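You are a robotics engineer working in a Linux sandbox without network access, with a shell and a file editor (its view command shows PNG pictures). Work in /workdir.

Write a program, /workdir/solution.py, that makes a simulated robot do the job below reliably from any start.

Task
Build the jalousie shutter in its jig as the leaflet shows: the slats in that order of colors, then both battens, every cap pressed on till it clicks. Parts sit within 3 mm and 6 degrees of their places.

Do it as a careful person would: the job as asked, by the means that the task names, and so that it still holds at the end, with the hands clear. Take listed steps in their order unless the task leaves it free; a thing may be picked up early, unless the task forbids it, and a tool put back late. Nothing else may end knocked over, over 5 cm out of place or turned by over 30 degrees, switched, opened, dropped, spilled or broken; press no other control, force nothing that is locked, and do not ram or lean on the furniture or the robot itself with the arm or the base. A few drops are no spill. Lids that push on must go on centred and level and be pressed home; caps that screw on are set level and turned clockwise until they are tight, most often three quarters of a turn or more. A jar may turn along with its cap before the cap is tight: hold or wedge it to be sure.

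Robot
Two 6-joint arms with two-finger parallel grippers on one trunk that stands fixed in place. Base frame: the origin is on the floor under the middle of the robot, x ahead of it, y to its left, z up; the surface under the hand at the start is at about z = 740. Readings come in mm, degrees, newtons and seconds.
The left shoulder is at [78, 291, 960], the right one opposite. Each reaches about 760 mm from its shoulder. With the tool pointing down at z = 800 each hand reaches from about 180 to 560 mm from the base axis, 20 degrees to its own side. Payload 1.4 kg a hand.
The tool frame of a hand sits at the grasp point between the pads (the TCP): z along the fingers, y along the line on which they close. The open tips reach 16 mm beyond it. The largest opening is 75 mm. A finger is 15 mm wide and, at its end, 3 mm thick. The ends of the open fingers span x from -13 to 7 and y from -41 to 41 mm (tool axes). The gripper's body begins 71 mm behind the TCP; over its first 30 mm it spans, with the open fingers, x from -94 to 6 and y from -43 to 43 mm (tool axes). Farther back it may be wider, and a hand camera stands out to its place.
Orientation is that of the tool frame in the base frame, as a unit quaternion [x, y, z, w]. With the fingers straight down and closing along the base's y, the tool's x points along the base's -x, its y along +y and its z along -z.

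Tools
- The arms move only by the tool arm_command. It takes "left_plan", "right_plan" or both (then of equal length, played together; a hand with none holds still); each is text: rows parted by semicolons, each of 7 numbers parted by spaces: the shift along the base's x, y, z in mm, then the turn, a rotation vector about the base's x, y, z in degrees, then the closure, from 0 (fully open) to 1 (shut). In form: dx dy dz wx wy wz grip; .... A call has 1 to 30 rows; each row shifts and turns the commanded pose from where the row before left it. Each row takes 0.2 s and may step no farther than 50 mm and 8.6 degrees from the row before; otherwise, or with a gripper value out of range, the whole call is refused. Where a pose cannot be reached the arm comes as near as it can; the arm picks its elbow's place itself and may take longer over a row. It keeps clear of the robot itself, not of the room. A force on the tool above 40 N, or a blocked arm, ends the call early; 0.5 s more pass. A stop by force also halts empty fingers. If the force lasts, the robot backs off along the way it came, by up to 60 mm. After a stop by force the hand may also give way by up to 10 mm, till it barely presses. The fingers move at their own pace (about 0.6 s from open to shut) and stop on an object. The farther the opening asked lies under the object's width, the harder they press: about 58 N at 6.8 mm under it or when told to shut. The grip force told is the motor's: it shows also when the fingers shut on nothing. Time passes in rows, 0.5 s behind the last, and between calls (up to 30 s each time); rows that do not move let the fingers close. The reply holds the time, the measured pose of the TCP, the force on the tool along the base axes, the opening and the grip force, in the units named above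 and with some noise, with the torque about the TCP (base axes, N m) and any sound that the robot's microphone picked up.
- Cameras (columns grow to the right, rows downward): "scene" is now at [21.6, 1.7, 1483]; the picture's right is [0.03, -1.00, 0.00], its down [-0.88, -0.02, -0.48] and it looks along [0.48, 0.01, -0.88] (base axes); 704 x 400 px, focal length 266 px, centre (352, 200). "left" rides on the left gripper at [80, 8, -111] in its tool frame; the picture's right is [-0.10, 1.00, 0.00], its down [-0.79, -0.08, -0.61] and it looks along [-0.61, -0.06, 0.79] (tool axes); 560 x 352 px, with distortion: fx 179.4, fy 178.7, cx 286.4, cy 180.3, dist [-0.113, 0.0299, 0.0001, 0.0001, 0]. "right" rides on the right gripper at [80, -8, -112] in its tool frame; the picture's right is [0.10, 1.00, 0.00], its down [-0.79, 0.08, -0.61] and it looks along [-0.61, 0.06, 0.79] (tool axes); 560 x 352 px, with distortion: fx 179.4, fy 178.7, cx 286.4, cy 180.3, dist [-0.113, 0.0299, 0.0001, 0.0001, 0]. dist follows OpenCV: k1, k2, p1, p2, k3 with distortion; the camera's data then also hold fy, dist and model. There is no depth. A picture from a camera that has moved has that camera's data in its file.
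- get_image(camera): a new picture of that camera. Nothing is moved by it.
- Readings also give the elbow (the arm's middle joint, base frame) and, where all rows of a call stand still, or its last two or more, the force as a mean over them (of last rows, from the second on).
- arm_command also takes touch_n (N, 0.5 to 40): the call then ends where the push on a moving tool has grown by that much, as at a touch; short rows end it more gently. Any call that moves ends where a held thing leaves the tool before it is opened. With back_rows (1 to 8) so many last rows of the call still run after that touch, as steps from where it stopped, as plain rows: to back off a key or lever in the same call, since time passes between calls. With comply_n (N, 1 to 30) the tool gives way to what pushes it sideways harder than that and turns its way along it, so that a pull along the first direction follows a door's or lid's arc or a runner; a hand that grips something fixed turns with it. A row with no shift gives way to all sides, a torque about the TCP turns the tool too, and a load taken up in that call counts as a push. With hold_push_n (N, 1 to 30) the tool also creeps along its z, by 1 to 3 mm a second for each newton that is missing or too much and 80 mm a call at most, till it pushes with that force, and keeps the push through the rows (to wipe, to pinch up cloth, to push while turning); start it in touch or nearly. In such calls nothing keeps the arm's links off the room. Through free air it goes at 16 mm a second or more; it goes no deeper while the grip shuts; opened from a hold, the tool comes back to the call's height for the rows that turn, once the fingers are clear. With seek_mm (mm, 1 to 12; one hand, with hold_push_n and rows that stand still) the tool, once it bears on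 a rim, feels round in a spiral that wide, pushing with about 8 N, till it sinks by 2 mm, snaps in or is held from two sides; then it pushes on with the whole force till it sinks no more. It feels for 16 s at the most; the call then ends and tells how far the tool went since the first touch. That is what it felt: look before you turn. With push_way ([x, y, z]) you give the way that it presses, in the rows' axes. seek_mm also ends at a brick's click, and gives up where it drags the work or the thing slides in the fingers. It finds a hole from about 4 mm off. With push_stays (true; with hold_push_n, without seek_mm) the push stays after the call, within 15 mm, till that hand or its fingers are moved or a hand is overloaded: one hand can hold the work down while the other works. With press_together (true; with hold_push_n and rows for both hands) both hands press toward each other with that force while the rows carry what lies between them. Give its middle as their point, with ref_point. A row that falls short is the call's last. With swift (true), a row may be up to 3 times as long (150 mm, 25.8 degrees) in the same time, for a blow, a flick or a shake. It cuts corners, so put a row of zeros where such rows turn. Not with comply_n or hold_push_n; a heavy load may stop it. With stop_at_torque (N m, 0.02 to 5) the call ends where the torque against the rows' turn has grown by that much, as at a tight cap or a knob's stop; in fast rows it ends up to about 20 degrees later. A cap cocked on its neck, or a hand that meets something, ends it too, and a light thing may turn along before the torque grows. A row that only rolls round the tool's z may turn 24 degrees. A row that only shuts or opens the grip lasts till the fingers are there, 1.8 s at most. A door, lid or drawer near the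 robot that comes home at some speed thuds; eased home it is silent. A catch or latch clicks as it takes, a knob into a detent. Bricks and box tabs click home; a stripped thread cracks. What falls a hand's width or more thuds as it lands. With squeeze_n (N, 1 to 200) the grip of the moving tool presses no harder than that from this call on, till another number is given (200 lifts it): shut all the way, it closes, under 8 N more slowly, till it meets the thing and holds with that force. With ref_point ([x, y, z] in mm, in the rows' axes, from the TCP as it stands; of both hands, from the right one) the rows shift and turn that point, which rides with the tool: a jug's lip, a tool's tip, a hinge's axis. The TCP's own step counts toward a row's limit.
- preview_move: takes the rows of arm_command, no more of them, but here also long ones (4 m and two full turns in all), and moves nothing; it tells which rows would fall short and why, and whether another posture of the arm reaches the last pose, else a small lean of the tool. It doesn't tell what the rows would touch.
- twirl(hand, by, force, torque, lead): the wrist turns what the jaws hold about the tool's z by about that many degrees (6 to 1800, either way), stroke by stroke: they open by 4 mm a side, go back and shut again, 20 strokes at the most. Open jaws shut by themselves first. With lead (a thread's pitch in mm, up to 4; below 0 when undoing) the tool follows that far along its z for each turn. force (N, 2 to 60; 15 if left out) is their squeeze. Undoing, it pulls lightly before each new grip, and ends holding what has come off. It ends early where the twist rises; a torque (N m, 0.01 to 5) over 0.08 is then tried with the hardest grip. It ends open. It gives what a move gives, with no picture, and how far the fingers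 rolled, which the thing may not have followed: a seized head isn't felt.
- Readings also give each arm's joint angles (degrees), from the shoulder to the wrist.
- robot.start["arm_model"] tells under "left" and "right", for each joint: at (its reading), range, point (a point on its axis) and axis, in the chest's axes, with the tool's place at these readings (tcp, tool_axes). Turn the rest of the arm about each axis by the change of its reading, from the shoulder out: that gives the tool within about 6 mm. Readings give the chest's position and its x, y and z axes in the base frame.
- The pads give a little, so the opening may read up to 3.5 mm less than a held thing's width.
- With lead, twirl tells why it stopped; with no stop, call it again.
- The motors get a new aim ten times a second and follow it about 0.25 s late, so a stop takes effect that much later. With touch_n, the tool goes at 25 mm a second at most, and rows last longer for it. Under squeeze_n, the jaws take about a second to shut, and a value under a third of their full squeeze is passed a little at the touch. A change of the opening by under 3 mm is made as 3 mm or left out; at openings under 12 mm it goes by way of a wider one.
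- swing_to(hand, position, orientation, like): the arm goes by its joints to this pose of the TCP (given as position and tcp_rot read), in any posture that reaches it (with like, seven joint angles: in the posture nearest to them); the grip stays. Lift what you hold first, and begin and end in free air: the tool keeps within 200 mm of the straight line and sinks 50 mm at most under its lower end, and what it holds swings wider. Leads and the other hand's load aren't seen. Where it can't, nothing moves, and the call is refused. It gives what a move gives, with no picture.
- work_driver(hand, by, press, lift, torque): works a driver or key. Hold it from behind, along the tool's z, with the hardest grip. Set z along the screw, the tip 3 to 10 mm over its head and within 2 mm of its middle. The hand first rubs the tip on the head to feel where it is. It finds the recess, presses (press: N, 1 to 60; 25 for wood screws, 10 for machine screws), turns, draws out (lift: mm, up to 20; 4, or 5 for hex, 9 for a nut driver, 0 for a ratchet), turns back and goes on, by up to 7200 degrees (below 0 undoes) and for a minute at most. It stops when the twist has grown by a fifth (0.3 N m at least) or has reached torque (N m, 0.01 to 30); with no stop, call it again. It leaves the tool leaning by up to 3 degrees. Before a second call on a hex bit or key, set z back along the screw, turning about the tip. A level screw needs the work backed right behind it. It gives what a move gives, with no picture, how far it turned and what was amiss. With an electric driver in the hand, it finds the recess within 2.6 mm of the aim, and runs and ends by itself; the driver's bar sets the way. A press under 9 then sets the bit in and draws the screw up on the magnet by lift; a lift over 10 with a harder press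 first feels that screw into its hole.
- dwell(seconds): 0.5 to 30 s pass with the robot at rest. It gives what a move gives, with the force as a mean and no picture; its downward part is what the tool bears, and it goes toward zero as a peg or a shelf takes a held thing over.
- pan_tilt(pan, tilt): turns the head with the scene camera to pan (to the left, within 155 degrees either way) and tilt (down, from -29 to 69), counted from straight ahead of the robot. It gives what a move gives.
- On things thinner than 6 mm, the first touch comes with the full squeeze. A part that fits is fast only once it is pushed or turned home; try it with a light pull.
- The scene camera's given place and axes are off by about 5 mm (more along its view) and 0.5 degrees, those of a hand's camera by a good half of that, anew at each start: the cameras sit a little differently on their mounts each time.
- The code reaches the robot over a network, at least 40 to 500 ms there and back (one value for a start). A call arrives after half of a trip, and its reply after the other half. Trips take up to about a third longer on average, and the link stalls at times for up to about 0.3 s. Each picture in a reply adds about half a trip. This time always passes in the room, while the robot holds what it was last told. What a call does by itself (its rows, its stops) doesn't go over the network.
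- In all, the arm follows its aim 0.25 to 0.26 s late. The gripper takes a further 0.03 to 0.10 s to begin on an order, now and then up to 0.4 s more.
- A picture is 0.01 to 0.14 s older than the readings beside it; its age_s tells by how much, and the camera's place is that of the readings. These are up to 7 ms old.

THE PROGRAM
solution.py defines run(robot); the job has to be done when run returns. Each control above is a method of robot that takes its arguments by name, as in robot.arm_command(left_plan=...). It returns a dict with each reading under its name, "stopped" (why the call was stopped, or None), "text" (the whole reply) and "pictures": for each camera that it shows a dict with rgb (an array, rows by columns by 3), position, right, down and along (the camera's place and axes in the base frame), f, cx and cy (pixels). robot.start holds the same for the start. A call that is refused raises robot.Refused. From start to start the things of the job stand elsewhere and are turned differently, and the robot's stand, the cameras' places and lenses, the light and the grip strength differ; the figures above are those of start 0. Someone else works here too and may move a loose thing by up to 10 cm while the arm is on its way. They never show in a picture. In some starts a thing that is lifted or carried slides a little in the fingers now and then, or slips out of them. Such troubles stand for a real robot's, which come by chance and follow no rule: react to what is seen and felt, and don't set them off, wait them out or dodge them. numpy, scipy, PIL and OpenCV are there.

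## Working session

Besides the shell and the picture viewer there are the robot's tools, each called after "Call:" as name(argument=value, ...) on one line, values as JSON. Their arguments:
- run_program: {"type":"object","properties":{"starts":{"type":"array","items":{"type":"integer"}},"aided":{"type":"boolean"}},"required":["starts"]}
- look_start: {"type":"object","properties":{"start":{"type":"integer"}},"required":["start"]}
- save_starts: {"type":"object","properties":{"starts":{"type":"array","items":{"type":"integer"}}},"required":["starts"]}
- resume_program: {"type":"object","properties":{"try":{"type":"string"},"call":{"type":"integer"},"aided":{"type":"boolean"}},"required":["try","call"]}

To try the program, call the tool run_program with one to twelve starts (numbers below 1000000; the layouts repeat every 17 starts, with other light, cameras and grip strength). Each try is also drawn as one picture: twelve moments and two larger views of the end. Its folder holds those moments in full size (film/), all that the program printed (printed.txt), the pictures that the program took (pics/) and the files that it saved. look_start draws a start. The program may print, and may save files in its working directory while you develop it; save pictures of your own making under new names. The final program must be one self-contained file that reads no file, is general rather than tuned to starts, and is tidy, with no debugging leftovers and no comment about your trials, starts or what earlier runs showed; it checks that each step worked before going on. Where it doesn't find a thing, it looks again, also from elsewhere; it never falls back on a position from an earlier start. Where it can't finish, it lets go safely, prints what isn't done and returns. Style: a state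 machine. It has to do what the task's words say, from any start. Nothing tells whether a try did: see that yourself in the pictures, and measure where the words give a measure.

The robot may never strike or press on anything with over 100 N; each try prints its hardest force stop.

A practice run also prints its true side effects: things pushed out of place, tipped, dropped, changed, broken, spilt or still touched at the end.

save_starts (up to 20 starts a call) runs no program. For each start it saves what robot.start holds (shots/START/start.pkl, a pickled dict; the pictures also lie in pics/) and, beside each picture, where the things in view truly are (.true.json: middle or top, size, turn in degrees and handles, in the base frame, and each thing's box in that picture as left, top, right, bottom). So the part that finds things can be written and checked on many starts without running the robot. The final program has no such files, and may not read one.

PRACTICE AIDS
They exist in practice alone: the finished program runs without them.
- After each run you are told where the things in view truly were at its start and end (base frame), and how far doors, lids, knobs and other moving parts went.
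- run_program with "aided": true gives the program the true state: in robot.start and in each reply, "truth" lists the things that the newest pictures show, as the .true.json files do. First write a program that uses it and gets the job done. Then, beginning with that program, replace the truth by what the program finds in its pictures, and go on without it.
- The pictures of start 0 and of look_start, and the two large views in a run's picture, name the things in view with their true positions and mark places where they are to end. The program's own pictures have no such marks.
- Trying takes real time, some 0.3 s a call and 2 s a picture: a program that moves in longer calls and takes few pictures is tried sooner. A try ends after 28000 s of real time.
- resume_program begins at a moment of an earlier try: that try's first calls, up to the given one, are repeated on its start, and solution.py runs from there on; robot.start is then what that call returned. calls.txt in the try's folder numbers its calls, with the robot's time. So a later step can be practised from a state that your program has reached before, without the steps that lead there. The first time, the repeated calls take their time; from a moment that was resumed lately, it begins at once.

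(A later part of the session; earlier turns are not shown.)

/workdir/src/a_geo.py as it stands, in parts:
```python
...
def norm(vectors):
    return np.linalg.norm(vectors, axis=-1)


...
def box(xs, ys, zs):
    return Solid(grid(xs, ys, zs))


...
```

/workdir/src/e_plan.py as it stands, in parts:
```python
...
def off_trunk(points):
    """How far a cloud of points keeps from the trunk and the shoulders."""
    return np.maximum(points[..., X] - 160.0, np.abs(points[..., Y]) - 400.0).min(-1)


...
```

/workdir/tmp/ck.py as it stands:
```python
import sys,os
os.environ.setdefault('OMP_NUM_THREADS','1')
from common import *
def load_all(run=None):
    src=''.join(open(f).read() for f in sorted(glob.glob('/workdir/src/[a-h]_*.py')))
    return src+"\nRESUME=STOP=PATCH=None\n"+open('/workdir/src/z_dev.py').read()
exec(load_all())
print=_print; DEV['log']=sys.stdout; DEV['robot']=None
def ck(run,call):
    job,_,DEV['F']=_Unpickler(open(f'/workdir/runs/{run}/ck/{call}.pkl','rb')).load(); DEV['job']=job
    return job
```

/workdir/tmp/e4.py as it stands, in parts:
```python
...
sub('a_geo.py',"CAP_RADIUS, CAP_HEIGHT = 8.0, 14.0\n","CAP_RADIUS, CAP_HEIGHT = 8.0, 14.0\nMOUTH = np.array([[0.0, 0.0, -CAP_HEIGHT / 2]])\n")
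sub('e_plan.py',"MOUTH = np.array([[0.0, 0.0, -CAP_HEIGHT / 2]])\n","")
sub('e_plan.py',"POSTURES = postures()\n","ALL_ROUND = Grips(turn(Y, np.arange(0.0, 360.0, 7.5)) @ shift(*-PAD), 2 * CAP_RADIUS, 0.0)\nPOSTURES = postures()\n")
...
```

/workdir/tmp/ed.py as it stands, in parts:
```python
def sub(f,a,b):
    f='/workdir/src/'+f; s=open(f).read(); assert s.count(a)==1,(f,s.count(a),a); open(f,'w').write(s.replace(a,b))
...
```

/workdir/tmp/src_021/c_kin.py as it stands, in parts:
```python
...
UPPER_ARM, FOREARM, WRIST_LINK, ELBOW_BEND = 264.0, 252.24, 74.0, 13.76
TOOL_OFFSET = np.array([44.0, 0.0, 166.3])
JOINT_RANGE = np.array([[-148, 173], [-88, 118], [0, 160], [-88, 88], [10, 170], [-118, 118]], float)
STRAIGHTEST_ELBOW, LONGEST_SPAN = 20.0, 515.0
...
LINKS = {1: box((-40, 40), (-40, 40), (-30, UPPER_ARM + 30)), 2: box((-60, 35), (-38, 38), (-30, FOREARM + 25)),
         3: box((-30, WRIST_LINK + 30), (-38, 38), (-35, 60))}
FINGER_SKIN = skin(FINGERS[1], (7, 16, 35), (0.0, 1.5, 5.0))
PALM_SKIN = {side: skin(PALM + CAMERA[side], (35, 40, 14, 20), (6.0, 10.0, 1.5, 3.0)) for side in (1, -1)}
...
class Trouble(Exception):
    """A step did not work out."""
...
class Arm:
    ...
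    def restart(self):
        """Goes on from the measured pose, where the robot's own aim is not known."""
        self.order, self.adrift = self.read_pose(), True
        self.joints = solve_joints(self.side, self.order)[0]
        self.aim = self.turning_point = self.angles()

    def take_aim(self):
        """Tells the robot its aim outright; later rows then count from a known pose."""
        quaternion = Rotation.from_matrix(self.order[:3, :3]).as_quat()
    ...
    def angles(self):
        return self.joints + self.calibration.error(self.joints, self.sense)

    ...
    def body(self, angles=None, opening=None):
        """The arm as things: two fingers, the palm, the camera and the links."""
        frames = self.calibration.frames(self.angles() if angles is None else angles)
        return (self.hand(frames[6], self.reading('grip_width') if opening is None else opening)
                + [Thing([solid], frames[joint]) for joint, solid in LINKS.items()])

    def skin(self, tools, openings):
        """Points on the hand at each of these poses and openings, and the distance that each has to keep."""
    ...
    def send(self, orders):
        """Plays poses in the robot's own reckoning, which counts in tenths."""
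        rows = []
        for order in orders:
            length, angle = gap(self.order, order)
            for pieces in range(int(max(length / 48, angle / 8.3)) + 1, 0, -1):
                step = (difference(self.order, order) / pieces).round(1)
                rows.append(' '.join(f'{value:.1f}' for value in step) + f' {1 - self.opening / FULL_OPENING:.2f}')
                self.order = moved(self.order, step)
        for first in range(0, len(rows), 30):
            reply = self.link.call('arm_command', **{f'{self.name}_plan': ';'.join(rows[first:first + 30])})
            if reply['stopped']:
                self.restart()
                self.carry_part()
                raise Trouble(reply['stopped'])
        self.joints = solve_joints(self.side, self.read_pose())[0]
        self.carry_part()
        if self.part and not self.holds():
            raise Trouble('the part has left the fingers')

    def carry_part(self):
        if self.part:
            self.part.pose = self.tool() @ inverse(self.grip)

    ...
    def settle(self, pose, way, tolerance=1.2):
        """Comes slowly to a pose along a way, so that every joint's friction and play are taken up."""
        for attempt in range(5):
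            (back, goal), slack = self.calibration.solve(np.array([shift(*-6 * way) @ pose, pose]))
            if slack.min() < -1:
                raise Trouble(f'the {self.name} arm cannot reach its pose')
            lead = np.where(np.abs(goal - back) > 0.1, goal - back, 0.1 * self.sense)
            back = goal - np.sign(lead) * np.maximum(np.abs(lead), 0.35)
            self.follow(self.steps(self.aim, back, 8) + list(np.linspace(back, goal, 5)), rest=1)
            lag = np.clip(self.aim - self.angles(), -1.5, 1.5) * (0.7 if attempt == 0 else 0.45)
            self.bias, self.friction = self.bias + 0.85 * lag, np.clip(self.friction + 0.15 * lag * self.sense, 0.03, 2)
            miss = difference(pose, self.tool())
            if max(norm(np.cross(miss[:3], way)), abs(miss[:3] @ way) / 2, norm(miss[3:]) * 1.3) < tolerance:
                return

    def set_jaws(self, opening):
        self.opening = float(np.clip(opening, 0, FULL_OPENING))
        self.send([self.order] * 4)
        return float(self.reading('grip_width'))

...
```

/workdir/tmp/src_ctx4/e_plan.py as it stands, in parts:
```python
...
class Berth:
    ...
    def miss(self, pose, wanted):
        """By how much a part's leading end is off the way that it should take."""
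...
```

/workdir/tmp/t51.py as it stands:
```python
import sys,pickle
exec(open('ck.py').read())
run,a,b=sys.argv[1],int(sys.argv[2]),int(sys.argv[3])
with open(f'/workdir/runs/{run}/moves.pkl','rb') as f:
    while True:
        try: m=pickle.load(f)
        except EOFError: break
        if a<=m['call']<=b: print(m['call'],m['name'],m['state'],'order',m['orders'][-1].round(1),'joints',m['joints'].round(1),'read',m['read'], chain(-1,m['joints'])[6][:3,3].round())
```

```bash
cd /workdir; cp -r src tmp/src_ctx8; cat > tmp/e1.py <<'EOF'
exec(open('/workdir/tmp/ed.py').read())
sub('c_kin.py',"""            if reply['stopped']:
                self.restart()
                self.carry_part()
                raise Trouble(reply['stopped'])
""","""            if reply['stopped'] or 'out of reach' in reply['text']:
                self.restart()
                raise Trouble(reply['stopped'] or f'the {self.name} arm has fallen short')
""")
sub('c_kin.py',"""        self.aim = self.turning_point = self.angles()

    def take_aim""","""        self.aim = self.turning_point = self.angles()
        self.carry_part()

    def take_aim""")
sub('c_kin.py',"""norm(miss[3:]) * 1.3) < tolerance:
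                return
""","""norm(miss[3:]) * 1.3) < tolerance:
                return
        if norm(miss[:3]) > tolerance + 5:
            self.bias = np.zeros(6)
            self.restart()
            raise Trouble(f'the {self.name} arm does not come to its pose')
""")
sub('c_kin.py',"JOINT_RANGE = np.array([[-148, 173],","JOINT_RANGE = np.array([[-148, 78],")
sub('c_kin.py',"""FINGER_SKIN = skin(""","""ROUND_WRIST = box((-55, WRIST_LINK + 55), (-63, 63), (-60, 85))
FINGER_SKIN = skin(""")
sub('c_kin.py','''"""The arm as things: two fingers, the palm, the camera and the links."""''','''"""The arm as things: two fingers, the palm, the camera, the links, and the room that the wrist claims."""''')
sub('c_kin.py',"""for joint, solid in LINKS.items()])

    def skin""","""for joint, solid in (LINKS | {3: ROUND_WRIST}).items()])

    def skin""")
sub('e_plan.py',"points[..., X] - 160.0","points[..., X] - 172.0")
EOF
python3 tmp/e1.py; cd tmp; (OMP_NUM_THREADS=1 python3 t13.py 0 1 2 3 4 5 6 7 8 > o1.txt 2>&1 &) ; OMP_NUM_THREADS=1 python3 t13.py 9 10 11 12 13 14 15 16 > o2.txt 2>&1; sleep 20; cat o1.txt o2.txt
```

```text
== 0 [545.  80.] SSSSSSBBCCCC | 9 R x-40 l32 r0 ->L x60 l-48 r15 p1.9@2 | 2 R x-20 l32 r0 p1.3@5 | 3 R x0 l40 r0 p1.5@0 | 2 L x0 l35 r0 p1.1@0 | 2 R x0 l20 r0 p1.1@0 | 3 R x0 l40 r0 p1.6@0 6s
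== 1 [545. 180.] SSSSSSBBCCCC | 9 R x-40 l24 r0 ->L x20 l32 r-15 p2.1@2 | 3 R x-20 l48 r0 p1.4@5 | 3 L x0 l45 r0 p1.0@0 | 4 L x0 l54 r0 p1.0@0 | 2 R x0 l25 r0 p1.2@0 | 6 R x0 l30 r0 pinf@0 6s
== 2 [545.  80.] SSSSSSBBCCCC | 9 R x40 l24 r0 ->L x-20 l40 r-15 p2.2@2 | 2 R x-20 l40 r0 p1.3@5 | 3 R x0 l40 r0 p1.4@0 | 2 L x0 l35 r0 p1.1@0 | 2 R x0 l20 r0 p1.1@0 | 2 L x0 l35 r0 p1.1@0 7s
== 3 [595. 130.] SSSSSSBBCCCC | 2 FETCH(5.1 [ 774. -265.]) aw[[768.0, -176.0]] RAKE(8.0 [-65.  63.] f0.9 -> r678) R x-60 l48 r0 ->L FACE p3.5@12 | 3 R x-40 l48 r0 p1.5@5 | 4 L x0 l51 r0 p1.6@0 | 3 L x0 l40 r0 p1.3@0 | 2 R x0 l30 r0 p1.1@0 | 6 R x0 l53 r0 p3.4@0 7s
== 4 [595. 130.] SSSSSSBBCCCCC | 10 R x20 l8 r0 ->L FACE p3.6@12 | 2 L x0 l32 r0 p1.3@5 | 4 L x0 l51 r0 p1.6@0 | 3 L x0 l40 r0 p1.3@0 | 2 R x0 l30 r0 p1.1@0 | 6 R x0 l51 r0 p3.5@0 4s
== 5 [595.  30.] SSSSSSBBCCCC | 10 R x0 l24 r0 ->L FACE p3.1@12 | 2 R x-20 l40 r0 p1.3@5 | 3 R x0 l48 r0 p1.3@0 | 7 R x0 l20 r0 pinf@0 | 2 R x0 l25 r0 p1.1@0 | 3 R x0 l45 r0 p1.2@0 3s
== 6 [545. -20.] SSSSSSBBCCCC | 9 FETCH(1.9 [ 719. -121.]) R x-40 l24 r0 ->L x60 l-56 r15 p2.0@2 | 2 R x0 l24 r0 p1.3@5 | 2 R x0 l35 r0 p1.2@0 | 3 L x0 l40 r0 p1.1@0 | 2 R x0 l20 r0 p1.1@0 | 2 L x0 l20 r0 p1.1@0 7s
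== 7 [595. -70.] SSSSSSBBCCCC | 3 aw[[796.0, -322.0]] RAKE(15.4 [-53.  78.] f1.6 -> r693) R x-100 l48 r0 ->L FACE p3.1@12 | 2 R x0 l24 r0 p1.4@5 | 3 R x0 l45 r0 p1.1@0 | 6 R x0 l50 r0 p3.9@0 | 2 R x0 l30 r0 p1.0@0 | 5 R x0 l54 r0 p1.1@0 5s
== 8 [545.  80.] SSSSSSBBCCCC | 9 R x-40 l40 r0 ->L x60 l-40 r15 p2.0@2 | 2 R x-20 l40 r0 p1.2@5 | 3 R x0 l40 r0 p1.5@0 | 2 L x0 l35 r0 p1.1@0 | 2 R x0 l20 r0 p1.1@0 | 4 R x0 l40 r0 p1.6@0 5s
== 9 [645. -20.] SSSSSSBBCCCC | 10 L x0 l24 r0 ->R FACE p3.5@12 | 3 R x-20 l48 r0 p1.6@5 | 4 R x0 l53 r0 p1.8@0 | 10 R x0 l15 r0 pinf@0 | 2 R x0 l25 r0 p1.1@0 | 5 R x0 l54 r0 p1.1@0 3s
== 10 [545.  80.] SSSSSSBBCCCCC | 9 R x20 l16 r0 ->L x-40 l40 r-15 p2.2@10 | 2 R x-20 l40 r0 p1.2@5 | 3 R x0 l40 r0 p1.4@0 | 2 L x0 l35 r0 p1.1@0 | 2 R x0 l20 r0 p1.1@0 | 3 R x0 l45 r0 p1.3@0 6s
== 11 [545. 180.] SSSSSSBBCCCCC | 8 R x40 l24 r0 ->L x-20 l32 r-15 p2.0@2 | 4 R x-100 l40 r0 p1.3@5 | 3 L x0 l40 r0 p1.2@0 | 2 L x0 l30 r0 p1.2@0 | 2 R x0 l25 r0 p1.2@0 | 2 L x0 l35 r0 p1.1@0 8s
== 12 [545.  30.] SSSSSSBBCCCCC | 9 aw[[479.0, 191.0]] R x-40 l24 r0 ->L x60 l-56 r15 p1.8@2 | 2 aw[[479.0, 191.0]] R x0 l24 r0 p1.4@5 | 2 R x0 l40 r0 p1.1@0 | 2 L x0 l35 r0 p1.2@0 | 2 R x0 l20 r0 p1.1@0 | 3 R x0 l35 r0 p1.3@0 10s
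== 13 [545.  80.] SSSSSSBBCCCCC | 9 R x40 l24 r0 ->L x-20 l40 r-15 p2.1@2 | 2 R x-20 l32 r0 p1.3@5 | 3 R x0 l40 r0 p1.5@0 | 2 L x0 l35 r0 p1.1@0 | 2 R x0 l20 r0 p1.1@0 | 2 L x0 l20 r0 p1.0@0 8s
== 14 [545.  80.] SSSSSSBBCCCC | 9 R x-40 l16 r0 ->L x20 l-48 r-15 p2.0@2 | 2 R x-20 l32 r0 p1.3@5 | 3 R x0 l40 r0 p1.4@0 | 3 L x0 l49 r0 p1.0@0 | 2 R x0 l25 r0 p1.1@0 | 3 R x0 l45 r0 p1.3@0 6s
== 15 [595.  30.] SSSSSSBBCCCC | 10 R x0 l24 r0 ->L FACE p3.5@12 | 2 R x-20 l40 r0 p1.3@5 | 3 R x0 l48 r0 p1.3@0 | 3 L x0 l45 r0 p1.2@0 | 2 R x0 l20 r0 p1.1@0 | 3 R x0 l45 r0 p1.2@0 4s
== 16 [595.  30.] SSSSSSBBCCCC | 10 R x0 l16 r0 ->L FACE p3.1@12 | 3 R x-40 l48 r0 p1.3@5 | 3 R x0 l48 r0 p1.3@0 | 3 L x0 l45 r0 p1.2@0 | 2 R x0 l20 r0 p1.1@0 | 3 R x0 l40 r0 p1.6@0 3s
```

```bash
cd /workdir; cat lg.sh ev.sh; grep -n "PRINT\|STATE" runs/023_start10/dev.txt | cut -c1-170 | awk -F: '{$1="";print}' | head -150
```

```text
#!/bin/bash
# lg.sh RUN [from-call] [to-call]
grep -v "call arm_command.*w [0-9.]*  *$" runs/$1/dev.txt | grep -v "  picture" | awk -v a=${2:-0} -v b=${3:-99999} '{n=substr($1,2)+0; if(substr($1,1,1)!="["||(n>=a&&n<=b))print}' | sed 's/  */ /g; s/\[ /[/g' | cut -c1-200
#!/bin/bash
# ev.sh RUN pattern before after : log around the prints that match
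./lg.sh $1 | grep -v " Frame n\|stops so far" | sed 's/ sd .*//; s/ [0-9]*s\/[0-9]*s\]/]/' | grep -v "STATE recover" | grep -m ${5:-1} -B ${3:-8} -A ${4:-3} "PRINT $2" | cut -c1-170
 [533 0s/1637s] STATE choose cap 2 left
 [533 0s/1637s] STATE examine cap 2 left
 [537 1417s/1653s] STATE pick the table left
 [546 1435s/1668s] STATE carry the table left
 [546 1435s/1668s] STATE set_down the table left
 [546 1435s/1668s] STATE put_aside the table left
 [553 1455s/1690s] STATE survey the table left
 [555 1460s/1694s] STATE choose cap 2 left
 [555 1460s/1694s] STATE examine cap 2 left
 [559 1474s/1710s] STATE pick the table left
 [567 1495s/1727s] STATE carry the table left
 [567 1495s/1727s] STATE set_down the table left
 [572 1510s/1742s] STATE survey the table left
 [575 1517s/1748s] STATE choose cap 2 left
 [575 1517s/1749s] STATE examine cap 2 left
 [579 1532s/1763s] STATE pick cap 2 left
 [595 1561s/1783s] PRINT pick  the grip missed the part and shut to 0 mm
 [595 1561s/1783s] STATE recover cap 2 left
 [596 1563s/1784s] STATE survey cap 2 left
 [598 1570s/1790s] STATE choose cap 2 left
 [598 1570s/1790s] STATE examine cap 2 left
 [602 1584s/1807s] STATE pick the table left
 [618 1623s/1833s] PRINT pick  the grip missed the part and shut to 0 mm
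 [618 1623s/1833s] STATE recover the table left
 [619 1626s/1834s] STATE survey the table left
 [622 1633s/1840s] STATE choose cap 2 left
 [622 1633s/1841s] STATE examine cap 2 left
 [627 1652s/1860s] STATE pick cap 2 left
 [643 1689s/1889s] STATE carry cap 2 left
 [643 1689s/1889s] STATE present cap 2 left
 [644 1693s/1894s] PRINT present  stopped in row 15 (left hand)  the held thing left the tool; the commanded pose is now the measured one
 [644 1693s/1894s] STATE recover cap 2 left
 [645 1695s/1895s] STATE inspect cap 2 left
 [654 1726s/1919s] PRINT inspect  cap 2 is not in its place
 [654 1726s/1919s] STATE recover cap 2 left
 [655 1728s/1920s] STATE survey cap 2 left
 [656 1728s/1922s] STATE choose cap 2 left
 [656 1728s/1924s] STATE examine cap 2 right
 [660 1742s/1939s] STATE pick cap 2 right
 [670 1765s/1957s] STATE carry cap 2 right
 [670 1765s/1957s] STATE relay cap 2 right
 [670 1765s/1957s] STATE set_down the table right
 [675 1779s/1971s] STATE survey the table right
 [677 1785s/1976s] STATE choose cap 2 right
 [677 1785s/1976s] STATE examine cap 2 left
 [681 1800s/1991s] STATE pick cap 2 left
 [697 1837s/2017s] PRINT pick  the grip missed the part and shut to 0 mm
 [697 1837s/2017s] STATE recover cap 2 left
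 [698 1839s/2019s] STATE survey cap 2 left
 [700 1845s/2024s] STATE choose cap 2 left
 [700 1845s/2025s] STATE examine cap 2 left
 [704 1861s/2043s] STATE pick cap 2 left
 [721 1898s/2074s] PRINT pick  the grip missed the part and shut to 0 mm
 [721 1898s/2074s] STATE recover cap 2 left
 [722 1901s/2076s] STATE survey cap 2 left
 [725 1909s/2084s] STATE choose cap 2 left
 [725 1909s/2084s] STATE examine cap 2 left
 [730 1925s/2101s] STATE pick cap 2 left
 [746 1959s/2128s] STATE carry cap 2 left
 [746 1959s/2128s] STATE present cap 2 left
 [747 1964s/2134s] PRINT present  stopped in row 19 (left hand)  the held thing left the tool; the commanded pose is now the measured one
 [747 1964s/2134s] STATE recover cap 2 left
 [748 1965s/2136s] STATE inspect cap 2 left
 [757 1995s/2164s] PRINT inspect  cap 2 is not in its place
 [757 1995s/2164s] STATE recover cap 2 left
 [758 1997s/2166s] STATE survey cap 2 left
 [759 1997s/2167s] STATE choose cap 2 left
 [759 1997s/2168s] STATE examine cap 2 left
 [763 2012s/2185s] STATE pick the table left
 [765 2020s/2191s] PRINT pick  the part cannot be gripped as planned
 [765 2020s/2191s] STATE recover the table left
 [766 2022s/2191s] STATE survey the table left
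 [768 2027s/2196s] STATE choose cap 2 left
 [768 2027s/2197s] STATE examine cap 2 left
 [772 2038s/2211s] STATE pick the table left
 [784 2068s/2240s] PRINT pick  stopped in row 6 (left hand)  the force on the tool passed its limit at 40 N (the readings are from after the stop); the commanded pose 
 [784 2068s/2240s] STATE recover the table left
 [784 2068s/2240s] STATE carry the table left
 [784 2068s/2240s] STATE set_down the table left
 [792 2088s/2264s] STATE survey the table left
 [795 2097s/2272s] STATE choose cap 2 left
 [795 2097s/2273s] STATE examine cap 2 left
 [799 2114s/2290s] STATE pick cap 2 left
 [808 2139s/2310s] STATE carry cap 2 left
 [808 2139s/2310s] STATE present cap 2 left
 [813 2155s/2335s] STATE align cap 2 left
 [839 2209s/2423s] STATE press cap 2 left
 [845 2220s/2450s] STATE survey cap 2 left
 [849 2234s/2462s] STATE choose cap 3 left
 [849 2234s/2463s] STATE examine cap 3 right
 [853 2250s/2483s] STATE pick cap 3 right
 [862 2271s/2503s] STATE carry cap 3 right
 [862 2271s/2503s] STATE present cap 3 right
 [866 2284s/2531s] STATE align cap 3 right
 [871 2300s/2554s] STATE press cap 3 right
 [878 2312s/2581s] STATE survey cap 3 right
 [881 2324s/2592s] STATE search cap 4 right
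 [915 2432s/2693s] PRINT search  a brass part is not in sight
 [915 2432s/2693s] STATE recover cap 4 right
 [916 2433s/2694s] STATE survey cap 4 right
 [918 2434s/2697s] STATE search cap 4 right
 [925 2457s/2720s] PRINT search  stopped in row 28 (left hand)  the force on the tool passed its limit at 40 N (the readings are from after the stop); the commanded po
 [925 2457s/2720s] STATE recover cap 4 right
 [925 2457s/2720s] STATE survey cap 4 right
 [929 2465s/2727s] STATE search cap 4 right
 [946 2517s/2783s] STATE choose cap 4 right
```

```bash
cd /workdir; ./lg.sh 023_start10 681 700 | cut -c1-160; echo; ./lg.sh 023_start10 772 786| cut -c1-160; echo;  ./lg.sh 023_start10 918 930| cut -c1-250; cd tmp; OMP_NUM_THREADS=1 python3 t51.py 023_start10 916 928
```

```text
[681 1800s/1990s] f386 Frame n=172 share=0.92 merit=0.79 [(52, 53), (14, 19), (25, 34), (80, 80)] moved [0.47 -0.03 -0.69 -0.2 -0.1 0.23] sd [0.18 0.33 0.28 0.0
[681 1800s/1990s] f387 Cap n=25 share=0.96 merit=0.93 [(25, 26)] moved [1.23 -0.06 -0.03 -0. -0.01 -0.01] sd [0.42 0.82 0.98 0.3 0.3 1.2 ]
[681 1800s/1990s] locate True [-196.9 -92.8 7. ] truth err [-0.9 -2.8 -0. ]
[681 1800s/1991s] f388 attitude [-0. 0. 1.] [1.01 0.34 0.52 0.61 0.51 0.42 0.45 0.71 0.56 0.54 0.31 0.43 0.42 0.42 0.36 0.34 0.34 0.46 0.32 0.46] [[349.0, -10.0
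[681 1800s/1991s] f389 Cap n=26 share=1.00 merit=1.00 [(26, 26)] moved [0.14 -0.98 0.25 -0.01 -0.01 -0. ] sd [0.39 0.73 0.93 0.3 0.3 0.6 ]
[681 1800s/1991s] locate True [-196.7 -92.4 7.4] truth err [-0.7 -2.4 0.4]
[681 1800s/1991s] chose left [353. -10. 747.] pad [0. 0. 2.] z [0.57 0. -0.82] cost [2.06]
[681 1800s/1991s] STATE pick cap 2 left
[682 1806s/1995s] call arm_command left 18 F [6.9, -4.3, -1.8] w 74.9 ['stops so far: 1, the hardest at 47 N']
[683 1806s/1996s] f390 Frame n=46 share=0.85 merit=0.65 [(3, 3), (9, 17), (34, 34)] moved [0.83 0.5 0.09 -0.04 -0.08 0.12] sd [0.2 0.34 0.3 0.09 0.09 0.08]
[683 1806s/1996s] f391 Cap n=26 share=1.00 merit=1.00 [(26, 26)] moved [0.92 1.11 -0.15 -0. -0. -0.01] sd [0.65 0.56 0.95 0.3 0.3 1.19]
[683 1806s/1996s] locate True [-195.8 -91.3 7.3] truth err [0.2 -1.3 0.3]
[684 1812s/2000s] call arm_command left 19 F [4.2, -4.1, -2.4] w 29.4 ['stops so far: 1, the hardest at 47 N']
[685 1814s/2001s] call arm_command left 7 F [-2.4, 10.0, 19.5] w 28.8 ['stops so far: 1, the hardest at 47 N']
[686 1816s/2002s] call arm_command left 8 F [-3.8, 6.8, 11.9] w 29.4 ['stops so far: 1, the hardest at 47 N']
[687 1818s/2003s] call arm_command left 7 F [-4.0, 6.9, 7.4] w 29.4 ['stops so far: 1, the hardest at 47 N']
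[688 1820s/2005s] call arm_command left 7 F [-0.1, 2.7, 3.3] w 29.4 ['stops so far: 1, the hardest at 47 N']
[689 1822s/2006s] call arm_command left 7 F [0.3, 0.6, 3.5] w 29.4 ['stops so far: 1, the hardest at 47 N']
[689 1822s/2006s] settled left [12.54 -25.49 -15.74 8.74 3.43 -16.89] q [53. 37. 108. 4. 99. 10.]
[690 1822s/2007s] f392 Frame n=87 share=0.77 merit=0.66 [(8, 9), (45, 61), (32, 43)] moved [-0.08 -0.11 0.01 -0.03 0.02 -0.01] sd [0.62 0.61 0.26 0.1 0.05 0.17]
[690 1822s/2007s] f393 Cap n=24 share=1.00 merit=1.00 [(24, 24)] moved [-1.05 -0.55 -0.43 -0. 0. 0.01] sd [0.77 0.54 0.79 0.3 0.3 0.6 ]
[690 1822s/2007s] locate True [-196.8 -91.9 6.8] truth err [-0.8 -1.9 -0.2]
[691 1826s/2009s] call arm_command left 8 F [-7.1, 8.0, 31.3] w 29.1 ['stops so far: 1, the hardest at 47 N']
[692 1828s/2011s] call arm_command left 7 F [-7.2, 8.5, 22.8] w 29.1 ['stops so far: 1, the hardest at 47 N']
[693 1830s/2012s] call arm_command left 7 F [-5.5, 7.0, 19.9] w 29.1 ['stops so far: 1, the hardest at 47 N']
[694 1832s/2014s] call arm_command left 7 F [-0.8, 0.4, 11.7] w 29.4 ['stops so far: 1, the hardest at 47 N']
[695 1834s/2015s] call arm_command left 7 F [-1.6, 1.5, 5.1] w 29.4 ['stops so far: 1, the hardest at 47 N']
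[695 1834s/2015s] settled left [19.52 -20.79 -1.56 6.78 -0.41 -11.8 ] q [54. 37. 112. -3. 103. 14.]
[696 1835s/2016s] call arm_command left 4 F [-0.3, 0.4, 2.4] w 0.0 ['stops so far: 1, the hardest at 47 N']
[697 1837s/2017s] call arm_command left 4 F [-0.3, 0.8, 6.6] w 29.8 ['stops so far: 1, the hardest at 47 N']
[697 1837s/2017s] PRINT pick: the grip missed the part and shut to 0 mm
[697 1837s/2017s] STATE recover cap 2 left
[698 1839s/2019s] call arm_command left 9 F [-0.2, -1.3, -3.8] w 30.1 ['stops so far: 1, the hardest at 47 N']
[698 1839s/2019s] line end left [33. -25.85 20.86 3.68 -1.19 -11.1 ]
[698 1839s/2019s] STATE survey cap 2 left
[699 1845s/2022s] call arm_command left 25 F [1.3, 0.0, -1.6] w 30.1 ['stops so far: 1, the hardest at 47 N']
[700 1845s/2023s] f394 Frame n=364 share=0.99 merit=0.98 [(137, 138), (112, 114), (115, 116)] moved [0.04 -1.23 3.68 -0.08 0.16 0.2 ] sd [1.75 2.93 2.17 0.17 0.
[700 1845s/2024s] stock br[-119, -506, 7] br[-198, -93, 7]
[700 1845s/2024s] STATE choose cap 2 left
[700 1845s/2025s] chose left [352. -11. 747.] pad [0. 0. 2.] z [0.5 0. -0.87] cost [2.02]
[700 1845s/2025s] STATE examine cap 2 left

[772 2038s/2210s] f429 Frame n=82 share=0.88 merit=0.60 [(31, 31), (11, 20), (38, 38), (1, 4)] moved [-0.65 -0.88 -0.34 0.01 0.1 -0.1 ] sd [0.28 0.29 0.36 0.1 0
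[772 2038s/2210s] f430 Cap n=25 share=0.96 merit=0.92 [(26, 26)] moved [0.59 2.34 0.31 0. -0. 0.02] sd [1. 1.17 0.9 0.3 0.3 1.2 ]
[772 2038s/2210s] locate True [145.8 230.6 7.3] truth err [0.8 2.6 -0.7]
[772 2038s/2211s] f431 attitude [-0.79 -0.61 0. ] [0.82 0.41 0.39 0.5 0.52 0.79 0.57 0.67 0.82 0.74 0.74 0.72 0.83 0.88 0.84 0.72 0.52 0.6 0.65 0.54] [[690.0, 3
[772 2038s/2211s] f432 Cap n=21 share=0.81 merit=0.73 [(21, 26)] moved [-0.13 -0.11 -0.1 -0. -0. -0. ] sd [0.83 0.9 0.75 0.3 0.3 0.6 ]
[772 2038s/2211s] locate True [143.7 227.7 7.5] truth err [-1.3 -0.3 -0.5]
[772 2038s/2211s] chose left [696. 308. 747.] pad [0. 0. 0.] z [-0.87 0. -0.5 ] cost [42.]
[772 2038s/2211s] STATE pick the table left
[773 2044s/2215s] call arm_command left 13 F [-14.6, -1.7, 0.0] w 74.9 ['stops so far: 1, the hardest at 47 N']
[774 2044s/2216s] f433 Cap n=21 share=0.88 merit=0.86 [(21, 24)] moved [7.81 2.36 0.77 -0. 0. 0.04] sd [0.86 0.53 0.95 0.3 0.3 1.16]
[774 2044s/2216s] locate True [151.5 230.1 8.2] truth err [6.5 2.1 0.2]
[775 2047s/2217s] call arm_command left 7 F [13.0, -0.2, -2.0] w 30.1 ['stops so far: 1, the hardest at 47 N']
[776 2049s/2219s] call arm_command left 7 F [12.7, 0.7, -2.8] w 30.1 ['stops so far: 1, the hardest at 47 N']
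[777 2051s/2220s] call arm_command left 7 F [-13.7, -0.8, 1.3] w 30.1 ['stops so far: 1, the hardest at 47 N']
[778 2053s/2222s] call arm_command left 7 F [2.6, -0.7, -1.6] w 30.1 ['stops so far: 1, the hardest at 47 N']
[779 2055s/2223s] call arm_command left 7 F [9.4, 0.0, 0.0] w 30.1 ['stops so far: 1, the hardest at 47 N']
[780 2057s/2225s] call arm_command left 7 F [13.6, -1.2, -2.3] w 30.1 ['stops so far: 1, the hardest at 47 N']
[780 2057s/2225s] settled left [0.28 1.61 -1.33 0.14 0.27 -0.16] q [-1. 76. 32. 38. 100. 38.]
[781 2057s/2231s] f434 Frame n=8 share=0.27 merit=0.18 [(8, 30)] moved [-0.03 -0.2 -0.01 -0. 0. -0.02] sd [0.25 0.2 0.29 0.05 0.07 0.06]
[781 2057s/2231s] f435 Cap n=19 share=0.79 merit=0.72 [(19, 24)] moved [2.45 -1.16 1.14 0. 0. 0.03] sd [1.07 0.72 0.73 0.3 0.3 0.6 ]
[781 2057s/2231s] locate True [153.9 229. 9.4] truth err [8.9 1. 1.4]
[782 2065s/2236s] call arm_command left 8 F [14.0, -0.3, -0.1] w 30.4 ['stops so far: 1, the hardest at 47 N']
[782 2065s/2236s] settled left [-0.44 -0.14 0.01 0.31 -0.07 -0.26] q [-0. 77. 33. 36. 100. 39.]
[783 2066s/2238s] call arm_command left 4 F [-7.2, -0.5, 0.7] w 14.4 ['stops so far: 1, the hardest at 47 N']
[784 2068s/2240s] call arm_command left 9 F [10.4, -0.5, -2.5] w 14.4 stopped in row 6 (left hand): the force on the tool passed its limit at 40 N (the readings
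[784 2068s/2240s] PRINT pick: stopped in row 6 (left hand): the force on the tool passed its limit at 40 N (the readings are from after the stop); the commanded
[784 2068s/2240s] STATE recover the table left
[784 2068s/2240s] STATE carry the table left
[784 2068s/2240s] STATE set_down the table left
[785 2069s/2242s] call swing_to left 1 F [8.7, 0.0, -1.5] w 14.4 stopped (left hand): the force on the tool passed its limit at 40 N (the readings are from afte
[786 2076s/2250s] call arm_command left 30 F [3.6, -6.5, -3.5] w 14.4 ['stops so far: 3, the hardest at 47 N']

[918 2434s/2696s] f498 Frame n=354 share=0.97 merit=0.95 [(137, 138), (104, 112), (112, 115)] moved [-1.42 0.07 2.56 -0.15 0.02 0.2 ] sd [1.76 2.89 2.16 0.17 0.16 0.12]
[918 2434s/2697s] stock 
[918 2434s/2697s] STATE search cap 4 right
[919 2438s/2699s] call pan_tilt right 1 {'pan': -25.0, 'tilt': 60.0} F [1.5, -0.8, 1.1] w 74.9 ['stops so far: 3, the hardest at 47 N']
[920 2438s/2700s] f499 Frame n=354 share=0.97 merit=0.95 [(138, 138), (106, 112), (110, 115)] moved [-0.06 0.75 3.77 0. 0.14 0.27] sd [1.61 2.77 2.06 0.16 0.15 0.12]
[921 2441s/2704s] call pan_tilt right 1 {'pan': 25.0, 'tilt': 60.0} F [0.8, -1.0, -0.6] w 74.9 ['stops so far: 3, the hardest at 47 N']
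[922 2441s/2705s] f500 Frame n=353 share=0.97 merit=0.95 [(138, 138), (106, 111), (109, 114)] moved [0.61 -0.79 3.5 -0.18 0.02 0.14] sd [1.66 2.88 2.06 0.16 0.15 0.12]
[923 2448s/2711s] call arm_command left 21 F [-3.2, 1.0, 2.3] w 74.9 ['stops so far: 3, the hardest at 47 N']
[924 2448s/2712s] f501 Frame n=144 share=0.91 merit=0.80 [(70, 76), (61, 69), (13, 13)] moved [-0.23 -0.48 0.36 -0.03 -0.01 -0.03] sd [0.3 0.42 0.39 0.08 0.05 0.08]
[925 2457s/2720s] call arm_command left 28 F [7.1, -0.2, 3.7] w 74.9 stopped in row 28 (left hand): the force on the tool passed its limit at 40 N (the readings are from after the stop); the commanded
[925 2457s/2720s] PRINT search: stopped in row 28 (left hand): the force on the tool passed its limit at 40 N (the readings are from after the stop); the commanded pose is now the measured one
[925 2457s/2720s] stock 
[925 2457s/2720s] STATE recover cap 4 right
[925 2457s/2720s] STATE survey cap 4 right
[926 2458s/2720s] call swing_to left 1 F [10.2, 1.0, 2.6] w 74.9 stopped (left hand): the force on the tool passed its limit at 40 N (the readings are from after the stop); the commanded pose is now t
[927 2464s/2724s] call arm_command left 23 F [4.5, 3.9, 2.0] w 74.9 ['stops so far: 5, the hardest at 47 N']
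[928 2465s/2725s] call pan_tilt right 1 {'pan': 0.0, 'tilt': 52.0} F [0.4, -0.7, -0.6] w 74.9 ['stops so far: 5, the hardest at 47 N']
[929 2465s/2726s] f502 Frame n=356 share=0.98 merit=0.96 [(136, 138), (107, 112), (112, 115)] moved [-1.54 -0.44 2.47 -0.08 0.01 0.15] sd [1.75 2.9 2.15 0.17 0.16 0.12]
[929 2465s/2727s] stock 
[929 2465s/2727s] STATE search cap 4 right
[930 2468s/2729s] call pan_tilt right 1 {'pan': -25.0, 'tilt': 60.0} F [-0.3, 0.4, 0.5] w 74.9 ['stops so far: 5, the hardest at 47 N']
916 left recover order [-44.3   1.7  94.8  63.6  90.    1.1] joints [-44.1   1.1  94.8  62.4  89.5   1.1] read [-44.1   1.2   0.   94.8  62.5  89.5   1.1] [ 293.  523. 1019.]
923 left search order [ 9.4 29.7 80.  25.7 86.5 83. ] joints [ 9.7 29.8 79.3 25.7 88.2 82.8] read [ 9.7 29.7  0.  79.4 25.6 88.2 82.8] [612. 157. 994.]
927 left survey order [-44.3   1.3  98.4  60.6  90.    1.1] joints [-43.4   2.   98.6  60.2  91.1   1.4] read [-43.4   1.9   0.   98.7  60.2  91.1   1.4] [290. 520. 996.]
```

```bash
cd /workdir; cat src/b_see.py
```

```text
# ---------------------------------------------------------------- pictures

# Hue, its tolerance, and the saturation from which a colour counts in full.
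HUES = {'red': (3, 12, 0.5), 'yellow': (48, 10, 0.55), 'blue': (218, 22, 0.35), 'green': (143, 20, 0.24),
        'brass': (42, 22, 0.45)}
# How far an edge is off in a picture (pixels) and in the model (mm), and how much a whole outline swells (pixels).
NOISE, ROUGHNESS, FRINGE = 0.7, 0.4, 0.4


def sample(image, pixels):
    where = pixels.reshape(len(pixels), -1, 2).astype(np.float32)
    values = cv2.remap(image, where[..., 0], where[..., 1], cv2.INTER_LINEAR, borderMode=cv2.BORDER_REPLICATE)
    return values.reshape(pixels.shape[:-1] + image.shape[2:])


def white_balanced(rgb):
    pixels = rgb[::4, ::4].reshape(-1, 3) + 1
    greys = pixels[(pixels.min(1) > 0.75 * pixels.max(1)) & (pixels.min(1) > 50)]
    return rgb / np.median(greys / greys.mean(1, keepdims=True), 0) if len(greys) > 200 else rgb


class Lens:
    def __init__(self, picture):
        self.focal = np.array([picture['f'], picture.get('fy', picture['f'])], float)
        self.centre = np.array([picture['cx'], picture['cy']], float)
        self.distortion = np.array(picture.get('dist', np.zeros(5)), float)
        self.size = np.array(picture['rgb'].shape[1::-1])

    def pixels(self, points):
        """Where points, given in the camera's axes, appear."""
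        flat = points[..., :2] / np.maximum(points[..., 2:], 1.0)
        square = np.minimum((flat ** 2).sum(-1, keepdims=True), 25.0)
        k1, k2, p1, p2, k3 = self.distortion
        skew = 2 * flat[..., :1] * flat[..., 1:] * (p1, p2) + (square + 2 * flat ** 2) * (p2, p1)
        return (flat * (1 + square * (k1 + square * (k2 + square * k3))) + skew) * self.focal + self.centre

    def rays(self, pixels):
        if not len(pixels):
            return np.zeros((0, 3))
        flat = (np.asarray(pixels, float).reshape(-1, 1, 2) - self.centre) / self.focal
        flat = cv2.undistortPointsIter(flat, np.eye(3), self.distortion, None, None, (cv2.TERM_CRITERIA_COUNT, 30, 0))
        return unit(np.c_[flat[:, 0], np.ones(len(flat))])

    def covers(self, points, border=4):
        pixels = self.pixels(points)
        return (points[..., Z] > 15) & (pixels > border).all(-1) & (pixels < self.size - 1 - border).all(-1)


def camera_pose(picture):
    pose = shift(*picture['position'])
    axes = np.array([picture['right'], picture['down'], picture['along']], float).T
    pose[:3, :3] = Rotation.from_matrix(axes).as_matrix()
    return pose


def hidden(points, eye, things, grown):
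    result = np.zeros(len(points), bool)
    for thing in things:
        back = inverse(thing.pose)
        local, local_eye = carry(back, points), carry(back, eye[None])[0]
        for solid in thing.solids:
            result |= solid.hides(local, local_eye, grown)
    return result


class View:
    """A camera at a pose, the robot's parts that may be in its way, and its picture once it is taken."""

    def __init__(self, lens, pose, robot_parts, rgb=None):
        self.lens, self.pose, self.robot_parts, self.shades = lens, pose, robot_parts, {}
        if rgb is not None:
            self.rgb = white_balanced(np.asarray(rgb, np.float32))
            self.hue, saturation, value = cv2.split(cv2.cvtColor(self.rgb, cv2.COLOR_RGB2HSV))
            self.saturation = saturation * value / (value + 8)

    def shade(self, colour):
        """An image that rises by about one from the surroundings into a thing of this colour."""
        if colour not in self.shades:
            if colour not in HUES:
                self.shades[colour] = {'white': self.rgb.min(2) / 20, 'black': self.rgb.max(2) / -30,
                                       'bronze': self.rgb[..., 2] / -20}[colour]
            else:
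                hue, tolerance, full = HUES[colour]
                off = np.abs((self.hue - hue + 180) % 360 - 180)
                self.shades[colour] = (np.clip((tolerance - off) / 5 + 1, 0, 1)
                                       * np.clip(self.saturation / full * 1.6 - 0.6, 0, 1.3))
        return self.shades[colour]

    def project(self, points):
        return self.lens.pixels(carry(inverse(self.pose), points))

    def on_level(self, pixels, height):
        """Where the rays through these pixels meet a level plane."""
        rays, eye = self.lens.rays(pixels) @ self.pose[:3, :3].T, self.pose[:3, 3]
        return eye + rays * (height - eye[Z]) / np.minimum(rays[:, Z:], -1e-3)

    def shows(self, points, others):
        eye = self.pose[:3, 3]
        return (self.lens.covers(carry(inverse(self.pose), points))
                & ~hidden(points, eye, others, 0.5) & ~hidden(points, eye, self.robot_parts, 1.5))

    def before_yellow(self, points, things):
        """Tells which points have a yellow slat in the frame behind them; brass does not stand out from it."""
        eye = self.pose[:3, 3]
        top, floor = (eye + (points - eye) * (height - eye[Z]) / np.minimum(points[:, Z:] - eye[Z], -1.0)
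                      for height in (TABLE + FRAME_TOP, TABLE + FRAME_TOP / 2))
        yellow, green = ([thing for thing in things if thing.colour == colour] for colour in ('yellow', 'green'))
        return hidden(floor, eye, yellow, 3.0) & ~hidden(top, eye, green, -1.5)


class Edges:
    """The edge points of a thing that a view should show."""

    def __init__(self, view, thing, things):
        self.view, self.thing = view, thing
        rows = thing.edges(carry(inverse(thing.pose), view.pose[None, :3, 3])[0])
        points, eye = carry(thing.pose, rows[:, 0]), view.pose[:3, 3]
        shown = (view.shows(points, [other for other in things if other is not thing])
                 & ~hidden(points, eye, [thing], -0.2 - 0.3 * thing.rounding))
        rows = rows[shown & ~view.before_yellow(points, things) if isinstance(thing, Cap) else shown]
        self.points = carry(thing.pose, rows[:, 0])
        self.pixels = view.project(self.points)
        slopes = np.stack([(view.project(self.points + 0.01 * axis) - self.pixels) * 100 for axis in np.eye(3)], 2)
        tangent, inward = (np.einsum('nij,nj->ni', slopes, rows[:, k] @ thing.pose[:3, :3].T) for k in (1, 2))
        self.tangents = unit(tangent)
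        self.normals = self.tangents[:, ::-1] * (-1, 1)
        self.normals *= np.sign((self.normals * inward).sum(1))[:, None]
        self.gradients = np.einsum('ni,nij->nj', self.normals, slopes)
        self.tolerances = np.hypot(NOISE, ROUGHNESS * norm(self.gradients))
        self.offsets = self.trust = np.zeros(len(rows))

    def slopes(self, mover):
        """How the points move along their normals, in pixels, as the thing or the camera moves."""
        lever = np.cross(self.points - mover.pose[:3, 3], self.gradients) * np.radians(1)
        return np.c_[self.gradients, lever] * (-1 if mover is self.view else 1)

    def search(self, reach):
        """Finds the picture's edge near each point, along its normal."""
        if not len(self.points):
            return self
        steps = np.arange(-np.ceil(reach) - 3, np.ceil(reach) + 3.1, 0.5)
        pixels = (self.pixels[:, None, None] + self.normals[:, None, None] * steps[:, None, None]
                  + self.tangents[:, None, None] * np.array([-0.8, 0, 0.8])[:, None])
        colours = sample(self.view.rgb, pixels).mean(2)
        shade = sample(self.view.shade(self.thing.colour), pixels).mean(2)
        change = colours[:, 2:] - colours[:, :-2]
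        change = norm(change[:, :-2] + 2 * change[:, 1:-1] + change[:, 2:]) / 7
        before, peak, after, steps = change[:, :-2], change[:, 1:-1], change[:, 2:], steps[3:-3]
        trust = np.clip(shade[:, 5:-1] - shade[:, :-6], 0, 1) * np.clip(peak / 8 - 0.25, 0, 1)
        trust *= (peak >= before) & (peak > after)
        best = np.arange(len(trust)), (trust * np.sqrt(peak) * np.exp(-0.5 * (steps / reach) ** 2)).argmax(1)
        bend = np.minimum(before[best] - 2 * peak[best] + after[best], -1e-6)
        self.offsets = steps[best[1]] + np.clip(0.25 * (before[best] - after[best]) / bend, -0.5, 0.5)
        self.trust = trust[best]
        return self


def spread(mover, sizes, about=None):
    """The covariance of a pose that may be off by these shifts and turns, along the axes of `about`."""
    about = shift(*mover.pose[:3, 3]) if about is None else about
    axes, slopes = about[:3, :3], np.zeros((6, 6))
    slopes[:3, :3] = slopes[3:, 3:] = axes
    slopes[:3, 3:] = np.cross(axes.T, mover.pose[:3, 3] - about[:3, 3]).T * np.radians(1)
    return slopes @ np.diag(np.square(sizes)) @ slopes.T


def blur(mover, pairs, things, covariance):
    """By how many pixels the edges may be off."""
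    slopes = np.vstack([Edges(view, thing, things).slopes(mover) for view, thing in pairs])
    return np.sqrt(np.percentile(((slopes @ covariance) * slopes).sum(1), 80)) if len(slopes) else 0.0


class Fit:
    """Moves a thing or a camera until the pictured edges agree with the model's.

    `pairs` lists the views and things to compare, and `covariance` tells how far the pose may be off.
    `share` is the part of the edges that agree; `merit` also heeds the direction that has the least support;
    `surprise` tells by how many standard deviations the pose has moved.
    """

    def __init__(self, mover, pairs, things, covariance, guess=np.zeros(6)):
        start, prior = mover.pose, block_diag(inverse(covariance), np.eye(len(pairs)) / FRINGE ** 2)
        mover.pose = moved(start, guess)
        reach = np.clip(blur(mover, pairs, things, covariance) * 1.5, 2, 8)
        for radius in [*np.geomspace(reach, 1.5, 2 + int(np.log(reach) * 2.5)), 1.5]:
            self.edges = [Edges(view, thing, things).search(radius) for view, thing in pairs]
            offsets, trust, tolerances = (np.concatenate([getattr(edges, name) for edges in self.edges])
                                          for name in ('offsets', 'trust', 'tolerances'))
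            fringes = np.eye(len(pairs)).repeat([len(edges.points) for edges in self.edges], 0)
            slopes = np.c_[np.vstack([edges.slopes(mover) for edges in self.edges]), fringes] / tolerances[:, None]
            misses = offsets = offsets / tolerances
            pull = prior[:, :6] @ difference(mover.pose, start)
            for _ in range(5):
                weights = trust / (1 + (1.5 * misses / radius) ** 2) ** 2
                normal = slopes.T @ (slopes * weights[:, None]) + prior
                step = np.linalg.solve(normal, slopes.T @ (weights * offsets) + pull)
                misses = offsets - slopes @ step
            mover.pose = moved(mover.pose, step[:6])
        self.pose, self.covariance = mover.pose, inverse(normal)[:6, :6]
        self.information, self.pull = inverse(self.covariance) - prior[:6, :6], slopes[:, :6].T @ (weights * misses)
        agree = (np.abs(misses) < 1.15) & (trust > 0.25)
        self.count, self.share = int(agree.sum()), agree.sum() / max(len(agree), 1)
        support = eigvalsh(slopes[agree].T @ slopes[agree] + prior / 20, slopes.T @ slopes + prior / 20)
        self.merit, change = (2 * self.share + support[0]) / 3, difference(start, mover.pose)
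        self.surprise = np.sqrt(change @ prior[:6, :6] @ change)


def best_fit(mover, pairs, things, covariance, enough, tries):
    """Fits from the given pose and, until a fit has `enough` merit, from other likely ones."""
    start, best, chance = mover.pose, None, np.random.default_rng(0)
    for attempt in range(tries):
        mover.pose = start
        fit = Fit(mover, pairs, things, covariance, chance.multivariate_normal(np.zeros(6), covariance) * (attempt > 0))
        if best is None or fit.count * fit.merit ** 2 > best.count * best.merit ** 2:
            best = fit
        if best.merit >= enough:
            break
    mover.pose = best.pose
    return best


def hollowness(view, cap, things):
    """How much a dark hole speaks for a cap's mouth being where its pose has it; zero if the mouth is not shown."""
    rings = carry(cap.pose @ turn(Z, np.arange(0.0, 360.0, 20.0)), MOUTH + grid((1.0, 5.8), (0,), (0,)))
    if unit(view.pose[:3, 3] - cap.place()) @ cap.pose[:3, Z] > -0.35 or not view.shows(rings[:, 0], things).all():
        return 0.0
    hole, ring = sample(view.rgb, view.project(rings))[..., :2].mean(2).T
    return np.clip(0.75 - np.percentile(hole, 25) / (np.percentile(ring, 20) + 1), -0.2, 0.3)


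def find_attitude(cap, views, things):
    """Finds whether a cap stands, lies, or rests on its dome."""
    heading, tilt = np.vstack([(0, 0), (0, 180), grid(np.arange(0, 360, 20), (90,))]).T
    height = np.where(tilt == 90, CAP_RADIUS, CAP_HEIGHT / 2)
    others, scores, poses = [thing for thing in things if thing is not cap], [], []
    for cap.pose in shift(*cap.place()[:2], TABLE + height) @ turn(Z, heading) @ turn(Y, tilt):
        fit = Fit(cap, [(view, cap) for view in views], things, spread(cap, (1.5, 1.5, 0.5, 0.3, 0.3, 6)))
        scores.append(fit.share + sum(hollowness(view, cap, others) for view in views) + 0.05 * cap.stands())
        poses.append(fit.pose)
    cap.pose = poses[np.argmax(scores)]
    return scores


def turn_to_frame(view, frame, things, swing):
    """Turns a camera, by up to `swing` about each axis, to where the frame's edges lie best."""
    edges = Edges(view, frame, things)
    if not len(edges.points):
        return
    light = cv2.GaussianBlur(view.rgb.min(2), (0, 0), 1.5)
    rise = np.dstack([cv2.Sobel(light, cv2.CV_32F, 1, 0), cv2.Sobel(light, cv2.CV_32F, 0, 1)]) / 8
    coarse, fine = np.arange(-swing, swing + 0.1, 1.5), np.arange(-swing, swing + 0.1, 0.6)
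    turns = grid(fine, fine, coarse) @ view.pose[:3, :3].T
    flow = np.stack([edges.pixels - view.project(carry(moved(view.pose, np.r_[0, 0, 0, axis]) @ inverse(view.pose),
                                                       edges.points)) for axis in np.eye(3)])
    scores = []
    for part in np.array_split(turns, 8):
        found = sample(rise, edges.pixels + np.tensordot(part, flow, 1))
        scores.append(np.tanh(((found * edges.normals).sum(2) - np.abs((found * edges.tangents).sum(2))) / 4).sum(1))
    view.pose = moved(view.pose, np.r_[0, 0, 0, turns[np.concatenate(scores).argmax()]])


def sweep(view, thing, things, reach, step, yaws=(0.0,), width=1.2):
    """Slides and turns a thing on the table to where its outline stands out most; tells how much it does."""
    steps = np.arange(-reach, reach + 0.1, step)
    offsets, shade = grid(steps, steps, (0,)), view.shade(thing.colour)
    start, best = thing.pose, (0.0, thing.pose)
    for yaw in yaws:
        thing.pose = moved(start, (0, 0, 0, 0, 0, yaw))
        edges = Edges(view, thing, things)
        few = slice(None, None, len(edges.points) // 70 + 1)
        if len(edges.points) > 5:
            pixels, across = view.project(edges.points[few] + offsets[:, None]), edges.normals[few] * width
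            scores = np.clip(sample(shade, pixels + across) - sample(shade, pixels - across), -0.5, 1).mean(1)
            if scores.max() > best[0]:
                best = scores.max(), shift(*offsets[scores.argmax()]) @ thing.pose
    thing.pose = best[1]
    return best[0]
```

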